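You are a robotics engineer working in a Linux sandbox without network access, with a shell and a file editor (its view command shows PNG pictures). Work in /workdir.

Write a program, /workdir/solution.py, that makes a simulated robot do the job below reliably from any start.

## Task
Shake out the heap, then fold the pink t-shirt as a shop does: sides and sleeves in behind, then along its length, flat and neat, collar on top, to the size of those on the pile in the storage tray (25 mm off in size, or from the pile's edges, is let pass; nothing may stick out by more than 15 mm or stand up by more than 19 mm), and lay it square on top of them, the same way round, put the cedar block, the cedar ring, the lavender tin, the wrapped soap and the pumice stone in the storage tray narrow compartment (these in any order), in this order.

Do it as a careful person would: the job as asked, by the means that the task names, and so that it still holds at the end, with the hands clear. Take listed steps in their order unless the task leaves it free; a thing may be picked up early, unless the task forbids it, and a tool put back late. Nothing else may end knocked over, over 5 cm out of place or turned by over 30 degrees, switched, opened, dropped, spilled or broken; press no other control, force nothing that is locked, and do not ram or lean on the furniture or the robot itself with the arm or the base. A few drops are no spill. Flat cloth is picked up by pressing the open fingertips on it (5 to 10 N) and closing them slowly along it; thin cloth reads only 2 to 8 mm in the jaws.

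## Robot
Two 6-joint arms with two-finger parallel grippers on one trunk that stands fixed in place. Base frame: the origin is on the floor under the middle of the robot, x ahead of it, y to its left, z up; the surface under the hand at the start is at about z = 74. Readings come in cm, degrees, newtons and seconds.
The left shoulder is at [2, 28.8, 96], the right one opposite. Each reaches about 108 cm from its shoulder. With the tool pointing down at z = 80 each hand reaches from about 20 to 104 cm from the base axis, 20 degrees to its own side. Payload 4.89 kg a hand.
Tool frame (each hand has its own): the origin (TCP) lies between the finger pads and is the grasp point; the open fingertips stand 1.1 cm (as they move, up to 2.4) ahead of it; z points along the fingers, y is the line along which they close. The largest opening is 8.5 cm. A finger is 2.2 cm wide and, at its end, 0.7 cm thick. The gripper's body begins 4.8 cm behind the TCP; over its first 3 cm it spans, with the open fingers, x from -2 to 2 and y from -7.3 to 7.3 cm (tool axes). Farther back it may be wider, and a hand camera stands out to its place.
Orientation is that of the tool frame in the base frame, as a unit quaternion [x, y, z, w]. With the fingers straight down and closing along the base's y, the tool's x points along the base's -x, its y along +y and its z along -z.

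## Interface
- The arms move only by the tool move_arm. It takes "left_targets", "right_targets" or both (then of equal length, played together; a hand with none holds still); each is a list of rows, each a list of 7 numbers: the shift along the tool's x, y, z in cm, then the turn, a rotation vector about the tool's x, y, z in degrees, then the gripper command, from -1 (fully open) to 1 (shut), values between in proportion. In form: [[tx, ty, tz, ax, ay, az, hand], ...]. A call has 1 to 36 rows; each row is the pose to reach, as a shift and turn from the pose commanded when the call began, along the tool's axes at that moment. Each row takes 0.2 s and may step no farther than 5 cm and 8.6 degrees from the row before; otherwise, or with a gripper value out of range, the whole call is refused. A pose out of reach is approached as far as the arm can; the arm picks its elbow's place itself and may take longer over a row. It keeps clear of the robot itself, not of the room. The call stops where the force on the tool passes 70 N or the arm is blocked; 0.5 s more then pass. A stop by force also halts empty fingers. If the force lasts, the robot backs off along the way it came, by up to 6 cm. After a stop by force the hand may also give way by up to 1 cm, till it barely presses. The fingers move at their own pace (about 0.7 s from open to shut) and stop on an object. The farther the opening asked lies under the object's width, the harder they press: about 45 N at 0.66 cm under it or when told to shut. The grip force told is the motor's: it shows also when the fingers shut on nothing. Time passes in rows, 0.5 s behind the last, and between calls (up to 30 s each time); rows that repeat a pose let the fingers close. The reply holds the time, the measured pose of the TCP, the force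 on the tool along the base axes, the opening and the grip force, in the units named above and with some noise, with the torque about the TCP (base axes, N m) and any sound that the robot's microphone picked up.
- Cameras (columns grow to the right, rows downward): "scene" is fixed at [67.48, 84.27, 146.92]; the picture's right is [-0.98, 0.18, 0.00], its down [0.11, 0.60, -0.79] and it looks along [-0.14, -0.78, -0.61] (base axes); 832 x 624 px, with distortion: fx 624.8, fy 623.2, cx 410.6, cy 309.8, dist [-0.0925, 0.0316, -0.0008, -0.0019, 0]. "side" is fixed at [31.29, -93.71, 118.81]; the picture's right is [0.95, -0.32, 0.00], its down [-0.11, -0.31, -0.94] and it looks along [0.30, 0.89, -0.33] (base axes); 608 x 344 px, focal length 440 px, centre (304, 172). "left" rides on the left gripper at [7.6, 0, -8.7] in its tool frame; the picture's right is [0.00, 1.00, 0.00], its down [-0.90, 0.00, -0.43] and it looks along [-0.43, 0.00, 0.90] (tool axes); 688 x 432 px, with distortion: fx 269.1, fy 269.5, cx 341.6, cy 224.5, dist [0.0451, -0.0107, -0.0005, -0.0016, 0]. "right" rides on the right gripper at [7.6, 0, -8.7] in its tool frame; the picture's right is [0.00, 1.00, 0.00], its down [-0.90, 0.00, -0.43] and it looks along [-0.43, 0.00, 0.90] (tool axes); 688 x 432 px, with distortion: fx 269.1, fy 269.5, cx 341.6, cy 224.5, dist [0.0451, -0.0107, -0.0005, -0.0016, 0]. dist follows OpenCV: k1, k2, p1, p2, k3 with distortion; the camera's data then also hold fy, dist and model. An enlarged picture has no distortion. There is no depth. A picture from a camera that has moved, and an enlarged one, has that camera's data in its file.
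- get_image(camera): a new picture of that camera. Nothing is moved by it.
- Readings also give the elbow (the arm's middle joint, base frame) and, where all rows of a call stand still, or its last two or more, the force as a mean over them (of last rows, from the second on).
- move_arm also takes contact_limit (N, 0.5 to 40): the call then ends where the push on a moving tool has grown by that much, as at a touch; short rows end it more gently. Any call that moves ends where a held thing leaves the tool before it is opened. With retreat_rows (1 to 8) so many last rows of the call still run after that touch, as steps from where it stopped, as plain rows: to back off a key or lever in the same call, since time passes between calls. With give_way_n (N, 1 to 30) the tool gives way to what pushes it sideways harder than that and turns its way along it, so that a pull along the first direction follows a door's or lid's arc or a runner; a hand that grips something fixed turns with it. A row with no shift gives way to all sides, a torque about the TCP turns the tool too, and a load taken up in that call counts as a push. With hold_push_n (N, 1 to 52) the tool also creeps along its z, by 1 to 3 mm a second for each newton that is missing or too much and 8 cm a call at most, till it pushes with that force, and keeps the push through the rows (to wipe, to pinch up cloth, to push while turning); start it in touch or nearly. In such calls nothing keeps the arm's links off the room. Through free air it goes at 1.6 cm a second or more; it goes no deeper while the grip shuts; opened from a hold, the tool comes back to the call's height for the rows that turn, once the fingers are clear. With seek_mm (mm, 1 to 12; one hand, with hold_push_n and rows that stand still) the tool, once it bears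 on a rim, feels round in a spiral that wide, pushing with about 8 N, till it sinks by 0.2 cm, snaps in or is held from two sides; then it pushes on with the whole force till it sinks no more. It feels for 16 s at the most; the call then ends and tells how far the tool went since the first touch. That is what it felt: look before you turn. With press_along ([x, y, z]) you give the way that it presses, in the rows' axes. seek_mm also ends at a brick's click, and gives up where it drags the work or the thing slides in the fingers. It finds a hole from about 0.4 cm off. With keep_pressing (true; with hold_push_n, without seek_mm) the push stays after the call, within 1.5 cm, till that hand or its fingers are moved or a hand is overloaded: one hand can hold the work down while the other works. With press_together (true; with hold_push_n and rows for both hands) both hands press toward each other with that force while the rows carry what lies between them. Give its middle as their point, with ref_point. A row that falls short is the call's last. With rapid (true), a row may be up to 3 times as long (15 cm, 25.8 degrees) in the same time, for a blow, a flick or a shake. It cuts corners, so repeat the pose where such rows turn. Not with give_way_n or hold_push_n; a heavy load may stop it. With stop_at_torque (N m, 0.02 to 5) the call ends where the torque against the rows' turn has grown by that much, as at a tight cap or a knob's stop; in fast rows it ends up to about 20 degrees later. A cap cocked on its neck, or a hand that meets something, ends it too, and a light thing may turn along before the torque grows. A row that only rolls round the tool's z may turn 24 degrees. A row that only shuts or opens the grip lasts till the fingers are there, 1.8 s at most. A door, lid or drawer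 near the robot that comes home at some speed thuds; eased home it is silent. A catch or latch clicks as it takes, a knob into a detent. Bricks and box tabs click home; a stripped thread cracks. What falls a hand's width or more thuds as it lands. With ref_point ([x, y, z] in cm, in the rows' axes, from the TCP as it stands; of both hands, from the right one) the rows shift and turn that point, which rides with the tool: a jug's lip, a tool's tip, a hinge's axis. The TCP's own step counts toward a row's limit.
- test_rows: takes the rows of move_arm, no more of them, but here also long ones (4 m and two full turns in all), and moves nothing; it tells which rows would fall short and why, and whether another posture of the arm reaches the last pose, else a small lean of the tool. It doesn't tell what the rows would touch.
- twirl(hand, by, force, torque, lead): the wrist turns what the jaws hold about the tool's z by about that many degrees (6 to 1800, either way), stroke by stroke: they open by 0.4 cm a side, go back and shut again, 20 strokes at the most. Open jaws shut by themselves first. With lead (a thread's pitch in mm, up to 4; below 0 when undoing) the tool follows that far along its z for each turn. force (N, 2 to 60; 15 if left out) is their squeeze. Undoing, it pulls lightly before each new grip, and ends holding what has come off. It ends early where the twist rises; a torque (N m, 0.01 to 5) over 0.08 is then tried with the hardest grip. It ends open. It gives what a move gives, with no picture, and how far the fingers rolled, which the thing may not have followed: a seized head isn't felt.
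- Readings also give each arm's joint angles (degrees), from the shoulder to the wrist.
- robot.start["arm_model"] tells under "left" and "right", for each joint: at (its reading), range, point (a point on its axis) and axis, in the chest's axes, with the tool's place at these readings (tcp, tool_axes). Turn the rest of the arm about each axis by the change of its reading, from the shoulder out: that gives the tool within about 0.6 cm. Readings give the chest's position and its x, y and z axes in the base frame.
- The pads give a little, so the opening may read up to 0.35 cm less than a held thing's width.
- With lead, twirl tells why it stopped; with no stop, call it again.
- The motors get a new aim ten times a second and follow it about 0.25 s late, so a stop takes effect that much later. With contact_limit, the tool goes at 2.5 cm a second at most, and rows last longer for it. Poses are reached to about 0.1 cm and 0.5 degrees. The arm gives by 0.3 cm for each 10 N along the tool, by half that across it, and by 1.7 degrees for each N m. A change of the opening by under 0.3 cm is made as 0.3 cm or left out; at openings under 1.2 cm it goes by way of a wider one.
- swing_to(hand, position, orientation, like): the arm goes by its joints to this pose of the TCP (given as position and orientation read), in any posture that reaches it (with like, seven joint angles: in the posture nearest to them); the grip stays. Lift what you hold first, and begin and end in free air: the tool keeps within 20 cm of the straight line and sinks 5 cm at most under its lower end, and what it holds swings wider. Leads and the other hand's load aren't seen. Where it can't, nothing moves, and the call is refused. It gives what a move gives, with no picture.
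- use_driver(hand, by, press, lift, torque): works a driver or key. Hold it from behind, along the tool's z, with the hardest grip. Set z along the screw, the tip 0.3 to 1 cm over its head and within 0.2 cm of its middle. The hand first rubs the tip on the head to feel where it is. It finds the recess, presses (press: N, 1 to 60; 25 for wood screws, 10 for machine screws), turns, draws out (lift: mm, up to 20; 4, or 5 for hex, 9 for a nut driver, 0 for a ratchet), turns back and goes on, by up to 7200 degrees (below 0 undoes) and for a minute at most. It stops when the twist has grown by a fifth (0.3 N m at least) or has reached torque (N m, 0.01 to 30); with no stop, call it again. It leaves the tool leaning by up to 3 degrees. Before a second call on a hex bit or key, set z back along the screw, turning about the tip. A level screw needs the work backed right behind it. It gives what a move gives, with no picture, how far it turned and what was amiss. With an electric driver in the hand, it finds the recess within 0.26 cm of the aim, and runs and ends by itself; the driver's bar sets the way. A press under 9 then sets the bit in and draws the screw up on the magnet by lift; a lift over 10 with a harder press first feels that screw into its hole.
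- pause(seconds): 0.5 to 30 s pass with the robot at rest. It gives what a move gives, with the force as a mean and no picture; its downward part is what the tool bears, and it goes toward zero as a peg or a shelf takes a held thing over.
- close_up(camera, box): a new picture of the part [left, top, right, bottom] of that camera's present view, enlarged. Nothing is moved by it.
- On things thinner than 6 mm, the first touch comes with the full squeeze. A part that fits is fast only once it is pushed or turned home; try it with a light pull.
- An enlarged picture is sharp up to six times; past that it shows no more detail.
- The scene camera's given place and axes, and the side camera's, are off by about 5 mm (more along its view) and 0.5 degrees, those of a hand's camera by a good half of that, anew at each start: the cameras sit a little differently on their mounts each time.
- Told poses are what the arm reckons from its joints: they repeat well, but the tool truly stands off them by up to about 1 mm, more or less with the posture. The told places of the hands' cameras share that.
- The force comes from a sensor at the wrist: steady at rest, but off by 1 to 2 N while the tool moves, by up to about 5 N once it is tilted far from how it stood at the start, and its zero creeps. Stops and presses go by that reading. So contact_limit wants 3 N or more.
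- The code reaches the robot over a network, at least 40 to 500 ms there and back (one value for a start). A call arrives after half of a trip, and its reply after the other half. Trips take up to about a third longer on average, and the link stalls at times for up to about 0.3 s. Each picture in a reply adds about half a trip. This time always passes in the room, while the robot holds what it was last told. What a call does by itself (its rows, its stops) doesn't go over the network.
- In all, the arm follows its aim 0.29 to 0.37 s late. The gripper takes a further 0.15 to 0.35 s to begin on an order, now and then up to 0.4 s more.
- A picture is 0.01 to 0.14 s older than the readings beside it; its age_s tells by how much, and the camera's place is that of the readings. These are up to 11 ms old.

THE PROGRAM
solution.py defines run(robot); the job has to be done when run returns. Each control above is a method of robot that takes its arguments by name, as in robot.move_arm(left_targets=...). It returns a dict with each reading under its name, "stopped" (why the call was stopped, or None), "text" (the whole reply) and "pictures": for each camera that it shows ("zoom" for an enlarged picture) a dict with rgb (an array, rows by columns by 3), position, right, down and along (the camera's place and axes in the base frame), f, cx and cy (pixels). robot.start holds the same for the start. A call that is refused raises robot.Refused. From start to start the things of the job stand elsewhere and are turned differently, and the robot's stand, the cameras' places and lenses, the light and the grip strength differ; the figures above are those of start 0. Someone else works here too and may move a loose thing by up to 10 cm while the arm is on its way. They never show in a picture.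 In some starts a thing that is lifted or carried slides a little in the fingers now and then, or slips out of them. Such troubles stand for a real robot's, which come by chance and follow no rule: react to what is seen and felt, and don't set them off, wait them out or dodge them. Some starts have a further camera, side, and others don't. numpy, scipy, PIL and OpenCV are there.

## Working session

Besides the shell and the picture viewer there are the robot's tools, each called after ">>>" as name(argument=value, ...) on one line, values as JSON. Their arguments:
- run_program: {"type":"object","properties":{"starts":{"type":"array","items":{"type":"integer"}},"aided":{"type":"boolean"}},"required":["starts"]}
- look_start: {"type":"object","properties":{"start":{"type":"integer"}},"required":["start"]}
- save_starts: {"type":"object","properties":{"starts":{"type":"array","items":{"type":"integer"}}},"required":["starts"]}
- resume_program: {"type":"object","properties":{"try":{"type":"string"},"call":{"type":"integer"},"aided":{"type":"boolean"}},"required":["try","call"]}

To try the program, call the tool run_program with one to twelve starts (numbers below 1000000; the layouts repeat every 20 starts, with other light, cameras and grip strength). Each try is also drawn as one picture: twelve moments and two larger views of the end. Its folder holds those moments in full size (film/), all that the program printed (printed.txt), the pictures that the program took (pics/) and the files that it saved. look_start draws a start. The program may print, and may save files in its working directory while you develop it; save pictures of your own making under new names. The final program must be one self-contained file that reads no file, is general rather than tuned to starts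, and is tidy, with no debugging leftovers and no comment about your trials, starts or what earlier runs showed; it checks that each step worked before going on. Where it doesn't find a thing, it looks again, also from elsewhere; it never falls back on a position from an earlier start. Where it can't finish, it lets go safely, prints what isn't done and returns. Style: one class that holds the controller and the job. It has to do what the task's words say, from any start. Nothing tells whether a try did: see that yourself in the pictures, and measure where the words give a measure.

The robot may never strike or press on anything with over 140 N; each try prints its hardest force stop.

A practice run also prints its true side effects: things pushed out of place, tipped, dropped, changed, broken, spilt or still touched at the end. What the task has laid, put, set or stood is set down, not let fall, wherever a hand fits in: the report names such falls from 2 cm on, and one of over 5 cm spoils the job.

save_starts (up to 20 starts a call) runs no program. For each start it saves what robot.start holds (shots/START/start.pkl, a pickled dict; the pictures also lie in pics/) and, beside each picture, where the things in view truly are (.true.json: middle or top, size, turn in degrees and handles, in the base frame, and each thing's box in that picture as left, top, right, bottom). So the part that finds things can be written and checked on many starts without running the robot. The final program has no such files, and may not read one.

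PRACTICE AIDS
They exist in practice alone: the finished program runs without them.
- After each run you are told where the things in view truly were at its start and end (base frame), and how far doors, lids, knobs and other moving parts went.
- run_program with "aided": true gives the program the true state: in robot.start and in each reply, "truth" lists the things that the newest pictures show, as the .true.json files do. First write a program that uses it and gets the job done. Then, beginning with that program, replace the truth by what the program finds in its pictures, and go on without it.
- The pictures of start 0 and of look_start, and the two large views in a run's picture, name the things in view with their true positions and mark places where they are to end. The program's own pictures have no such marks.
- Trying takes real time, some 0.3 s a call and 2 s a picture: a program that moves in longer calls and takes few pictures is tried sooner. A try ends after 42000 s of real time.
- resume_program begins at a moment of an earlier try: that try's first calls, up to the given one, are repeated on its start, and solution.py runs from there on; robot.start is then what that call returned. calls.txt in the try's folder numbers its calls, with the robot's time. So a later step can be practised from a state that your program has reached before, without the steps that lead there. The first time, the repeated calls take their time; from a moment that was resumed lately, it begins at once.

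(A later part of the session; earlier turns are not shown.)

```bash
cd /workdir; wc -l dev/*.py; sed -n 1,420p dev/main.py
```

```text
    93 dev/base.py
    15 dev/col.py
     9 dev/ed.py
    35 dev/kin.py
  1054 dev/main.py
   991 dev/main_v1.py
   161 dev/mock.py
    32 dev/off.py
    11 dev/p1.py
     7 dev/p2.py
    85 dev/p3.py
    29 dev/p4.py
     9 dev/r7.py
    15 dev/rel.py
     9 dev/surv.py
    19 dev/truth.py
    38 dev/views.py
    34 dev/vis.py
   118 dev/wrap.py
    12 dev/x1.py
    50 dev/x2.py
    31 dev/x3.py
    30 dev/x4.py
  2887 total
"""Shake out a t-shirt, fold it, lay it on the pile, and put five small things in the tray.

Lengths are in cm and angles in degrees, in the base frame. A place on the table is x, y, yaw. A hand's
pose is x, y, z of its shut fingertips, its yaw, and how far its fingers lean toward x and toward y.
A step that does not work raises RuntimeError.
"""
import cv2
import numpy as np
from scipy.ndimage import binary_fill_holes, map_coordinates
from scipy.optimize import minimize
from scipy.spatial.transform import Rotation

SIDE = {"left": 1, "right": -1}
OTHER = {"left": "right", "right": "left"}
INWARD = {"left": -90.0, "right": 90.0}  # the yaw at which a hand's camera looks toward the other hand
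OPEN, SHUT = 8.5, 0.0
FINGERTIP = 2.5  # from the TCP to the shut fingertips
CAMERA = np.array([7.6, 0.0, -8.7 - FINGERTIP])  # from the fingertips to the hand's camera, in tool axes
SWIFT, STEADY, GENTLE = 8.0, 4.4, 1.5  # cm a row

TABLE = 74.0
TUB_SIZE, TUB_RIM = (23.2, 29.0), TABLE + 9.0
TRAY_SIZE, TRAY_RIM, TRAY_FLOOR = (41.0, 43.0), TABLE + 3.0, TABLE + 0.5
COMPARTMENT_SIZE, COMPARTMENT_OFFSET = (39.8, 7.8), 17.0
PILE_TOP = TABLE + 4.4
BOARD_TOP = TABLE + 0.8
THINGS = {  # look, length, width, height
    "cedar block": ("cedar", 6.0, 3.0, 2.2),
    "wrapped soap": ("cream", 6.2, 4.0, 2.2),
    "pumice stone": ("speckled", 6.0, 3.8, 2.8),
    "cedar ring": ("cedar", 4.3, 4.3, 1.8),
    "lavender tin": ("purple", 4.8, 4.8, 2.4),
}
RING_WALL = 1.4

# One half of the flat shirt: from the hem toward the collar, and outward from the centre line.
HEM_CORNER, ARMPIT, SHOULDER, NAPE = (0.4, 23.5), (39.7, 23.8), (61.4, 21.0), (65.1, 0.0)
COLLAR = [NAPE, (65.4, 4.0), (66.7, 7.5), (65.1, 9.3)]
SLEEVE = [SHOULDER, (57.3, 28.4), (50.3, 36.0), (38.3, 28.8)]


class ShirtJob:
    """The controller of the two arms, and the job that they do."""

    tuck_lift, tuck_drag, tuck_lean, tuck_allowance = 26.0, -2.0, 30.0, -0.5
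    ridge_opening, taut = 6.0, 3.2
    pile_lean = 0.0

    def __init__(self, robot):
        self.robot = robot
        self.readings = robot.start
        self.opening = {hand: OPEN for hand in SIDE}
        self.holding = set()
        self.near = self.far = self.left_edge = None
        self.tray = self.pile = self.pile_size = None
        self.tub = self.tub_home = None

    # ---------------------------------------------------------------- geometry

    @staticmethod
    def heading(angle):
        return np.array([np.cos(np.radians(angle)), np.sin(np.radians(angle))])

    @staticmethod
    def bearing(vector):
        return float(np.degrees(np.arctan2(vector[1], vector[0])))

    @staticmethod
    def wrap(angle, period, around=0.0):
        return (angle - around + period / 2) % period - period / 2 + around

    def to_world(self, place, points):
        c, s = self.heading(place[2])
        return np.asarray(points, float) @ [[c, s], [-s, c]] + place[:2]

    def to_local(self, place, points):
        c, s = self.heading(place[2])
        return (np.asarray(points, float)[..., :2] - place[:2]) @ [[c, -s], [s, c]]

    @staticmethod
    def grid(xs, ys, cell=0.25):
        return np.stack(np.meshgrid(np.arange(*xs, cell), np.arange(*ys, cell), indexing="ij"), -1)

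    def within(self, place, size, points, margin=0.0):
        return (np.abs(self.to_local(place, points)) < np.divide(size, 2) + margin).all(-1)

    @property
    def tray_edge(self):
        corners = [(TRAY_SIZE[0] / 2 * end, TRAY_SIZE[1] / 2) for end in (1, -1)]
        return self.to_world(self.tray, corners)[:, 1].max()

    @property
    def middle(self):
        """The y of the middle of the free table between the tray and the left edge."""
        return (self.tray_edge + self.left_edge) / 2

    # ---------------------------------------------------------------- moving

    @staticmethod
    def axes(pose):
        """The tool's axes in a pose, as the columns of a matrix."""
        lean = Rotation.from_rotvec([pose[5], -pose[4], 0.0], degrees=True)
        return (lean * Rotation.from_euler("yz", [180.0, pose[3]], degrees=True)).as_matrix()

    def shortfall(self, hand, pose):
        """How far a pose lies beyond (above 0) or inside (below 0) the arm's easy reach, and the arm's heading."""
        fingers = self.axes(pose)[:, 2]
        wrist = pose[:3] - fingers * (24.2 + FINGERTIP) - [6.0, 42.0 * SIDE[hand], 96.0]
        radius = max(np.hypot(*wrist[:2]), 13.5)
        angle = np.arctan2(wrist[1], wrist[0]) + SIDE[hand] * np.arcsin(13.4 / radius)
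        ahead = np.array([np.cos(angle), np.sin(angle), 0.0])
        link = np.cross(fingers, [-ahead[1], ahead[0], 0.0])
        joint = wrist - 10.0 * link / max(np.linalg.norm(link), 1e-6)
        out = joint @ ahead
        return max(np.hypot(out, joint[2]) - 79.5, 0.0) + min(out - 16.0, 0.0), ahead[:2]

    def pose(self, hand, xy, z, yaw=None, lean=(0.0, 0.0), level=False):
        """Fingers down, or leaning by as much of lean as the arm allows, or leaning as it needs to get there.

        With level, that last lean keeps both fingertips at the same height."""
        for part in np.linspace(1, 0, 16):
            pose = np.array([xy[0], xy[1], z, INWARD[hand] if yaw is None else yaw, *(part * np.array(lean))])
            if self.shortfall(hand, pose)[0] >= 0:
                break
        while True:
            short, way = self.shortfall(hand, pose)
            if short == 0 or np.linalg.norm(pose[4:]) > (35 if level else 88):
                return pose
            if level:
                way = self.heading(pose[3]) * np.copysign(1.0, way @ self.heading(pose[3]))
            further = np.array([*pose[:4], *(pose[4:] + 1.5 * np.sign(short) * way)])
            if abs(self.shortfall(hand, further)[0]) >= abs(short):
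                return pose
            pose = further

    def now(self, hand):
        _, jaws, fingers = Rotation.from_quat(self.readings[hand + "_orientation"]).as_matrix().T
        lean = self.heading(self.bearing(fingers)) * np.degrees(np.arccos(np.clip(-fingers[2], -1, 1)))
        jaws = Rotation.from_rotvec([-lean[1], lean[0], 0.0], degrees=True).apply(jaws)
        yaw = self.wrap(self.bearing(jaws) - 90, 360, -20 * SIDE[hand])
        return np.array([*(self.readings[hand + "_position"] + FINGERTIP * fingers), yaw, *lean])

    @staticmethod
    def shifted(pose, shift):
        return pose + [*shift, 0.0, 0.0, 0.0]

    def raised(self, hand, by):
        now = self.now(hand)
        return self.pose(hand, now[:2], now[2] + by, now[3], now[4:])

    def width(self, hand):
        return self.readings[hand + "_gripper_width"]

    def move(self, *legs, may_stop=False, **options):
        """Go through legs. Each gives poses by hand, and may give openings ("open"), "pace" and least "rows"."""
        hands = [h for h in SIDE if any(h in leg or h in leg.get("open", ()) for leg in legs)]
        tracks = {hand: [np.append(self.now(hand), self.opening[hand])] for hand in hands}
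        for leg in legs:
            pace, count, goals = leg.get("pace", STEADY), leg.get("rows", 1), {}
            for hand, track in tracks.items():
                goals[hand] = np.append(leg.get(hand, track[-1][:6]), leg.get("open", {}).get(hand, track[-1][6]))
                change = goals[hand] - track[-1]
                count = max(count, np.linalg.norm(change[:3]) / pace, np.linalg.norm(change[3:6]) / max(1.9 * pace, 6))
            for hand, track in tracks.items():
                track.extend(np.linspace(track[-1], goals[hand], int(np.ceil(count)) + 1)[1:])
        total = len(tracks[hands[0]]) - 1
        for chunk in np.array_split(np.arange(1, total + 1), int(np.ceil(total / 36))):
            self.send({hand: np.array(track)[chunk] for hand, track in tracks.items()}, options)
            if any(self.width(hand) < 0.1 for hand in self.holding):
                raise RuntimeError("what the hand held has slipped out of its fingers")
            astray = max(np.linalg.norm((self.now(hand) - track[chunk[-1]][:6])[:3]) for hand, track in tracks.items())
            if self.readings["stopped"] or astray > 4:
                if may_stop:
                    return True
                raise RuntimeError(f"the arm was stopped ({self.readings['stopped'] or 'out of reach'})")
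        return False

    def send(self, tracks, options):
        targets, rapid = {}, False
        for hand, track in tracks.items():
            poses = np.vstack([self.now(hand), track[:, :6]])
            axes = np.array([self.axes(pose) for pose in poses])
            tcps = poses[:, :3] - FINGERTIP * axes[:, :, 2]
            shifts, turns = (tcps - tcps[0]) @ axes[0], Rotation.from_matrix(axes[0].T @ axes)
            rapid |= np.linalg.norm(np.diff(shifts, axis=0), axis=1).max() > 4.95
            rapid |= np.degrees((turns[:-1].inv() * turns[1:]).magnitude()).max() > 8.5
            grips = np.clip(1 - 2 * track[:, 6] / OPEN, -1, 1)
            targets[hand + "_targets"] = np.column_stack([shifts[1:], turns[1:].as_rotvec(degrees=True), grips]).tolist()
            self.opening[hand] = track[-1, 6]
        if rapid:
            options = dict(options, rapid=True)
        try:
            self.readings = self.robot.move_arm(**targets, **options)
        except self.robot.Refused as refusal:
            raise RuntimeError(f"a move was refused ({refusal})") from refusal

    def travel(self, **poses):
        """Take empty hands through free air, opening them on the way."""
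        self.move({**poses, "pace": SWIFT, "open": {hand: OPEN for hand in poses}}, {})

    def rest(self, hand):
        """A pose on the hand's own side, clear of the work."""
        return self.pose(hand, (48.0, self.middle + 45.0 * SIDE[hand]), TABLE + 42)

    # ---------------------------------------------------------------- seeing

    def camera_over(self, hand, xy, height, yaw=None, back=0.0):
        """The pose that puts the hand's camera over xy, or as near as it gets, the fingers leaning back."""
        yaw = INWARD[hand] if yaw is None else yaw
        view = np.array([xy[0], xy[1], TABLE + height, yaw, *(-back * self.heading(yaw))])
        for _ in range(30):
            pose = self.shifted(view, -self.axes(view) @ CAMERA)
            short, way = self.shortfall(hand, pose)
            if short == 0:
                break
            view += np.sign(short) * np.array([*(-0.5 * way), 0.0, 0.0, *way])
        return pose

    @staticmethod
    def develop(picture):
        """Add each pixel's redness, blueness and brightness, with the colour cast taken out by the table's wood."""
        picture = {key: np.asarray(value) for key, value in picture.items() if value is not None}
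        red, green, blue = cv2.split(np.log(cv2.GaussianBlur(picture["rgb"].astype("f4"), (0, 0), 0.8) + 3))
        redness, blueness = red - green, blue - green
        wood = (blueness < -0.2) & (redness > 0.08) & (redness < 0.42)
        if wood.mean() > 0.03:
            redness -= np.median(redness[wood]) - 0.24
        return dict(picture, tones=cv2.merge([redness, blueness, green]))

    def photo(self, hand):
        return self.develop(self.robot.get_image(camera=hand)["pictures"][hand])

    def enlarged(self, hand, picture, points, z):
        """A closer picture of the part of this one that shows these points."""
        u, v, _ = self.project(picture, np.asarray(points), z)
        rows, columns = picture["rgb"].shape[:2]
        box = np.clip([u.min(), v.min(), u.max(), v.max()], 0, [columns, rows, columns, rows])
        if min(box[2:] - box[:2]) < 20:
            return picture
        return self.develop(self.robot.close_up(camera=hand, box=[int(edge) for edge in box])["pictures"]["zoom"])

    @staticmethod
    def project(picture, points, z):
        """Pixels of points at height z, and which of them are in view and not behind the open fingers."""
        rays = np.concatenate([points, np.broadcast_to(z, points.shape[:-1])[..., None]], -1) - picture["position"]
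        depth = np.maximum(rays @ picture["along"], 1e-3)
        x, y = np.clip(rays @ picture["right"] / depth, -2, 2), np.clip(rays @ picture["down"] / depth, -2, 2)
        clear = (y < 0.11) | ((np.abs(x) < 0.31) & (y < 0.57))
        if "dist" in picture:
            k1, k2, p1, p2, k3 = picture["dist"]
            r = x * x + y * y
            scale = 1 + r * (k1 + r * (k2 + r * k3))
            x, y = (x * scale + 2 * p1 * x * y + p2 * (r + 2 * x * x),
                    y * scale + 2 * p2 * x * y + p1 * (r + 2 * y * y))
        u, v = picture["cx"] + picture["f"] * x, picture["cy"] + picture.get("fy", picture["f"]) * y
        rows, columns = picture["rgb"].shape[:2]
        return u.astype("f4"), v.astype("f4"), clear & (u >= 0) & (v >= 0) & (u <= columns - 1) & (v <= rows - 1)

    def tones(self, pictures, points, z):
        """The colours at a grid of points, each from the nearest camera that sees it; NaN where none does."""
        tones = np.full(points.shape[:2] + (3,), np.nan, "f4")
        nearest = np.full(points.shape[:2], np.inf)
        for picture in pictures:
            u, v, seen = self.project(picture, points, z)
            distance = np.linalg.norm(points - picture["position"][:2], axis=-1)
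            better = seen & (distance < nearest)
            tones[better] = cv2.remap(picture["tones"], u, v, cv2.INTER_LINEAR)[better]
            nearest[better] = distance[better]
        return tones

    @staticmethod
    def coloured(tones, colour):
        red, blue, light = np.moveaxis(tones, -1, 0)
        return {
            "wood": (blue < -0.17) & (red > 0.1) & (red < 0.45) & (light > 3.6),
            "pale": (np.abs(red - 0.03) < 0.14) & (blue > -0.17) & (blue < 0.1) & (light > 4.2),
            "pink": (red > 0.16) & (blue > -0.05) & (blue < 0.9 * red) & (red - 2 * blue < 0.7) & (light > 3.2),
            "pinkish": (blue > -0.11) & (blue < 0.3) & (light > 3.2) & ((red > 0.1) | (light > 5.42)),
            "slate": (np.abs(red) < 0.15) & (blue > 0.03) & (light < 4.8),
        }[colour]

    @staticmethod
    def likeness(tones, look):
        """How much each point looks like one of the small things, from 0 to 1."""
        def ramp(value, none, full):
            return np.nan_to_num(np.clip((value - none) / (full - none), 0, 1))

        red, blue, light = np.moveaxis(tones, -1, 0)
        if look == "cedar":
            return ramp(red, 0.31, 0.42) * ramp(blue, 0.0, -0.1)
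        if look == "purple":
            return ramp(blue, 0.2, 0.33) * ramp(red, 0.0, 0.06)
        if look == "cream":
            brightest = np.percentile(np.nan_to_num(light), 99.5)
            return ramp(blue, -0.04, -0.12) * ramp(red, 0.2, 0.13) * ramp(light - brightest, -0.55, -0.25)
        grain = np.sqrt(np.maximum(cv2.cornerMinEigenVal(np.nan_to_num(light, nan=4.5), 5), 0))
        return ramp(grain, 0.06, 0.12) * ramp(np.abs(red), 0.22, 0.12)

    @staticmethod
    def patches(mask, smooth=3, close=3):
        """The connected parts of a mask, largest first, without specks or holes."""
        mask = binary_fill_holes(cv2.morphologyEx(mask.astype("u1"), cv2.MORPH_CLOSE, np.ones((close, close), "u1")))
        round_brush = cv2.getStructuringElement(cv2.MORPH_ELLIPSE, (smooth, smooth))
        mask = cv2.morphologyEx(mask.astype("u1"), cv2.MORPH_OPEN, round_brush)
        _, labels, stats, _ = cv2.connectedComponentsWithStats(mask)
        return [labels == 1 + i for i in np.argsort(-stats[1:, cv2.CC_STAT_AREA])[:12]]

    def box_around(self, points, around=0.0):
        """The place and size of the smallest rectangle round points, its yaw within 45 degrees of around."""
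        centre, size, angle = cv2.minAreaRect(points.astype("f4"))
        yaw = self.wrap(angle, 90, around)
        return np.array([*centre, yaw]), np.array(size[::-1] if round((yaw - angle) / 90) % 2 else size)

    def long_edges(self, place, cloth):
        """Stations along a folded shirt, short of its ends, and at each its two edges across it."""
        local = self.to_local(place, cloth)
        stations = np.arange(local[:, 0].min() + 3, local[:, 0].max() - 7, 2.0)
        slices = [local[np.abs(local[:, 0] - station) < 0.5, 1] for station in stations]
        if len(stations) < 8 or min(map(len, slices)) == 0:
            raise RuntimeError("the folded shirt has lost its shape")
        return stations, {-1: np.array([s.min() for s in slices]), 1: np.array([s.max() for s in slices])}

    def measure_fold(self, guess, cloth):
        """The place of the middle of a folded shirt, its yaw as that of guess, and its length and width."""
        stations, edges = self.long_edges(guess, cloth)
        slope, offset = np.polyfit(stations, (edges[1] + edges[-1]) / 2, 1)
        place = np.array([*self.to_world(guess, (0, offset)), guess[2] + np.degrees(np.arctan(slope))])
        along = self.to_local(place, cloth)[:, 0]
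        place[:2] = self.to_world(place, ((along.min() + along.max()) / 2, 0))
        return place, np.array([np.ptp(along), np.median(edges[1] - edges[-1])])

    @staticmethod
    def outline(*lines):
        """Points on and beside lines that have the inside on their left, each with its distance outside."""
        marks = []
        for line in lines:
            for start, end in zip(np.array(line[:-1]), np.array(line[1:])):
                length = np.linalg.norm(end - start)
                outward = np.array([end[1] - start[1], start[0] - end[0]]) / length
                count = max(1, round(length / 2.5))
                for part in (np.arange(count) + 0.5) / count:
                    marks += [(*(start + (end - start) * part + outward * off), off) for off in (-1.0, 0.0, 1.0)]
        return np.array(marks)

    def fit(self, mask, points, outline, guess, shift, turn):
        """The place near guess where an outline lies best on the mask's edge, and each mark's miss there."""
        origin, cell = points[0, 0], points[1, 0, 0] - points[0, 0, 0]
        outside, inside = (cv2.distanceTransform(m.astype("u1"), cv2.DIST_L2, 5) for m in (~mask, mask))
        distance = np.where(mask, 0.5 - inside, outside - 0.5) * cell

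        def misses(place, offsets=0.0, order=1):
            cells = (self.to_world(place, outline[:, :2]) + offsets - origin) / cell
            return map_coordinates(distance, np.moveaxis(cells, -1, 0), order=order, mode="nearest") - outline[:, 2]

        steps = np.linspace(-shift, shift, 2 * int(np.ceil(shift / 1.5)) + 1)
        offsets = np.stack(np.meshgrid(steps, steps), -1).reshape(-1, 1, 2)
        trials = []
        for yaw in guess[2] + np.linspace(-turn, turn, 2 * int(np.ceil(turn / 4)) + 1):
            costs = np.minimum(np.abs(misses(np.array([*guess[:2], yaw]), offsets, 0)), 3.0).mean(1)
            trials.append((costs.min(), *(guess[:2] + offsets[costs.argmin(), 0]), yaw))
        start = np.array(min(trials)[1:])
        simplex = start + np.vstack([np.zeros(3), np.diag([1.0, 1.0, 2.0])])
        best = minimize(lambda place: np.minimum(np.abs(misses(place)), 1.5).mean(), start, method="Nelder-Mead",
                        options={"initial_simplex": simplex, "xatol": 0.03, "fatol": 1e-3}).x
        return best, misses(best)

    @staticmethod
    def corners(size):
        return np.array([(-1, -1), (1, -1), (1, 1), (-1, 1), (-1, -1)]) * size / 2

    def relief(self, pictures, points, levels, window):
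        """Heights from two pictures: at each point the level where they agree best, and how well they do."""
        scores = []
        for z in levels:
            first, second = (self.tones([picture], points, z)[..., 2] for picture in pictures)
            both = np.isfinite(first + second)
            first, second = (np.where(both, view, 4.5) for view in (first, second))
            first, second = (view - cv2.GaussianBlur(view, (0, 0), window / 2) for view in (first, second))
            common, one, two = (cv2.GaussianBlur(product, (0, 0), window / 2)
                                for product in (first * second, first * first, second * second))
            scores.append(both * common / np.sqrt(one * two + 1e-10))
        return np.asarray(levels)[np.argmax(scores, 0)], np.max(scores, 0)

    # ---------------------------------------------------------------- the table, the tray and the tub

    def survey(self):
        """Find the table's edges, the pile with its tray, and the tub."""
        points, pictures = self.grid((5, 125), (-100, 85), 0.5), []
        for left, right, x in ((52, -42, 55), (32, -56, 55), (60, -28, 62)):
            self.travel(left=self.pose("left", (x, left), TABLE + 56), right=self.pose("right", (x, right), TABLE + 56))
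            pictures += [self.photo(hand) for hand in SIDE]
            if len(pictures) > 2 and self.read_survey(pictures, points):
                self.find_tray()
                return
        raise RuntimeError("the table and the pile in its tray are not found")

    def read_survey(self, pictures, points):
        tops = self.patches(self.coloured(self.tones(pictures, points, TABLE), "wood"), smooth=5, close=1)
        if not tops:
            return False
        top = points[tops[0]]
        self.near, self.far = np.percentile(top[top[:, 1] > 0, 0], [0.3, 99.7])
        self.left_edge = np.percentile(top[:, 1], 99.9)
        over_table = (points[..., 0] > self.near) & (points[..., 0] < self.far) & (points[..., 1] < self.left_edge)
        for patch in self.patches(self.coloured(self.tones(pictures, points, PILE_TOP), "pink") & over_table):
            place, size = self.box_around(points[patch])
            if 800 < size.prod() < 1500 and patch.sum() * 0.25 > 0.83 * size.prod():
                self.pile = place
                break
        else:
            return False
        beside_tray = over_table & (points[..., 1] > self.pile[1] + 38)
        pale = self.patches(self.coloured(self.tones(pictures, points, TUB_RIM), "pale") & beside_tray, smooth=15)
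        if pale and pale[0].sum() * 0.25 > 0.5 * np.prod(TUB_SIZE):
            self.tub = np.array([*points[pale[0]].mean(0), 90.0])
        return True

    def top_shirt(self, picture, points, z):
        """The mask of the uppermost shirt in the tray, without the pink shadows round it."""
        tones = self.tones([picture], points, z)
```

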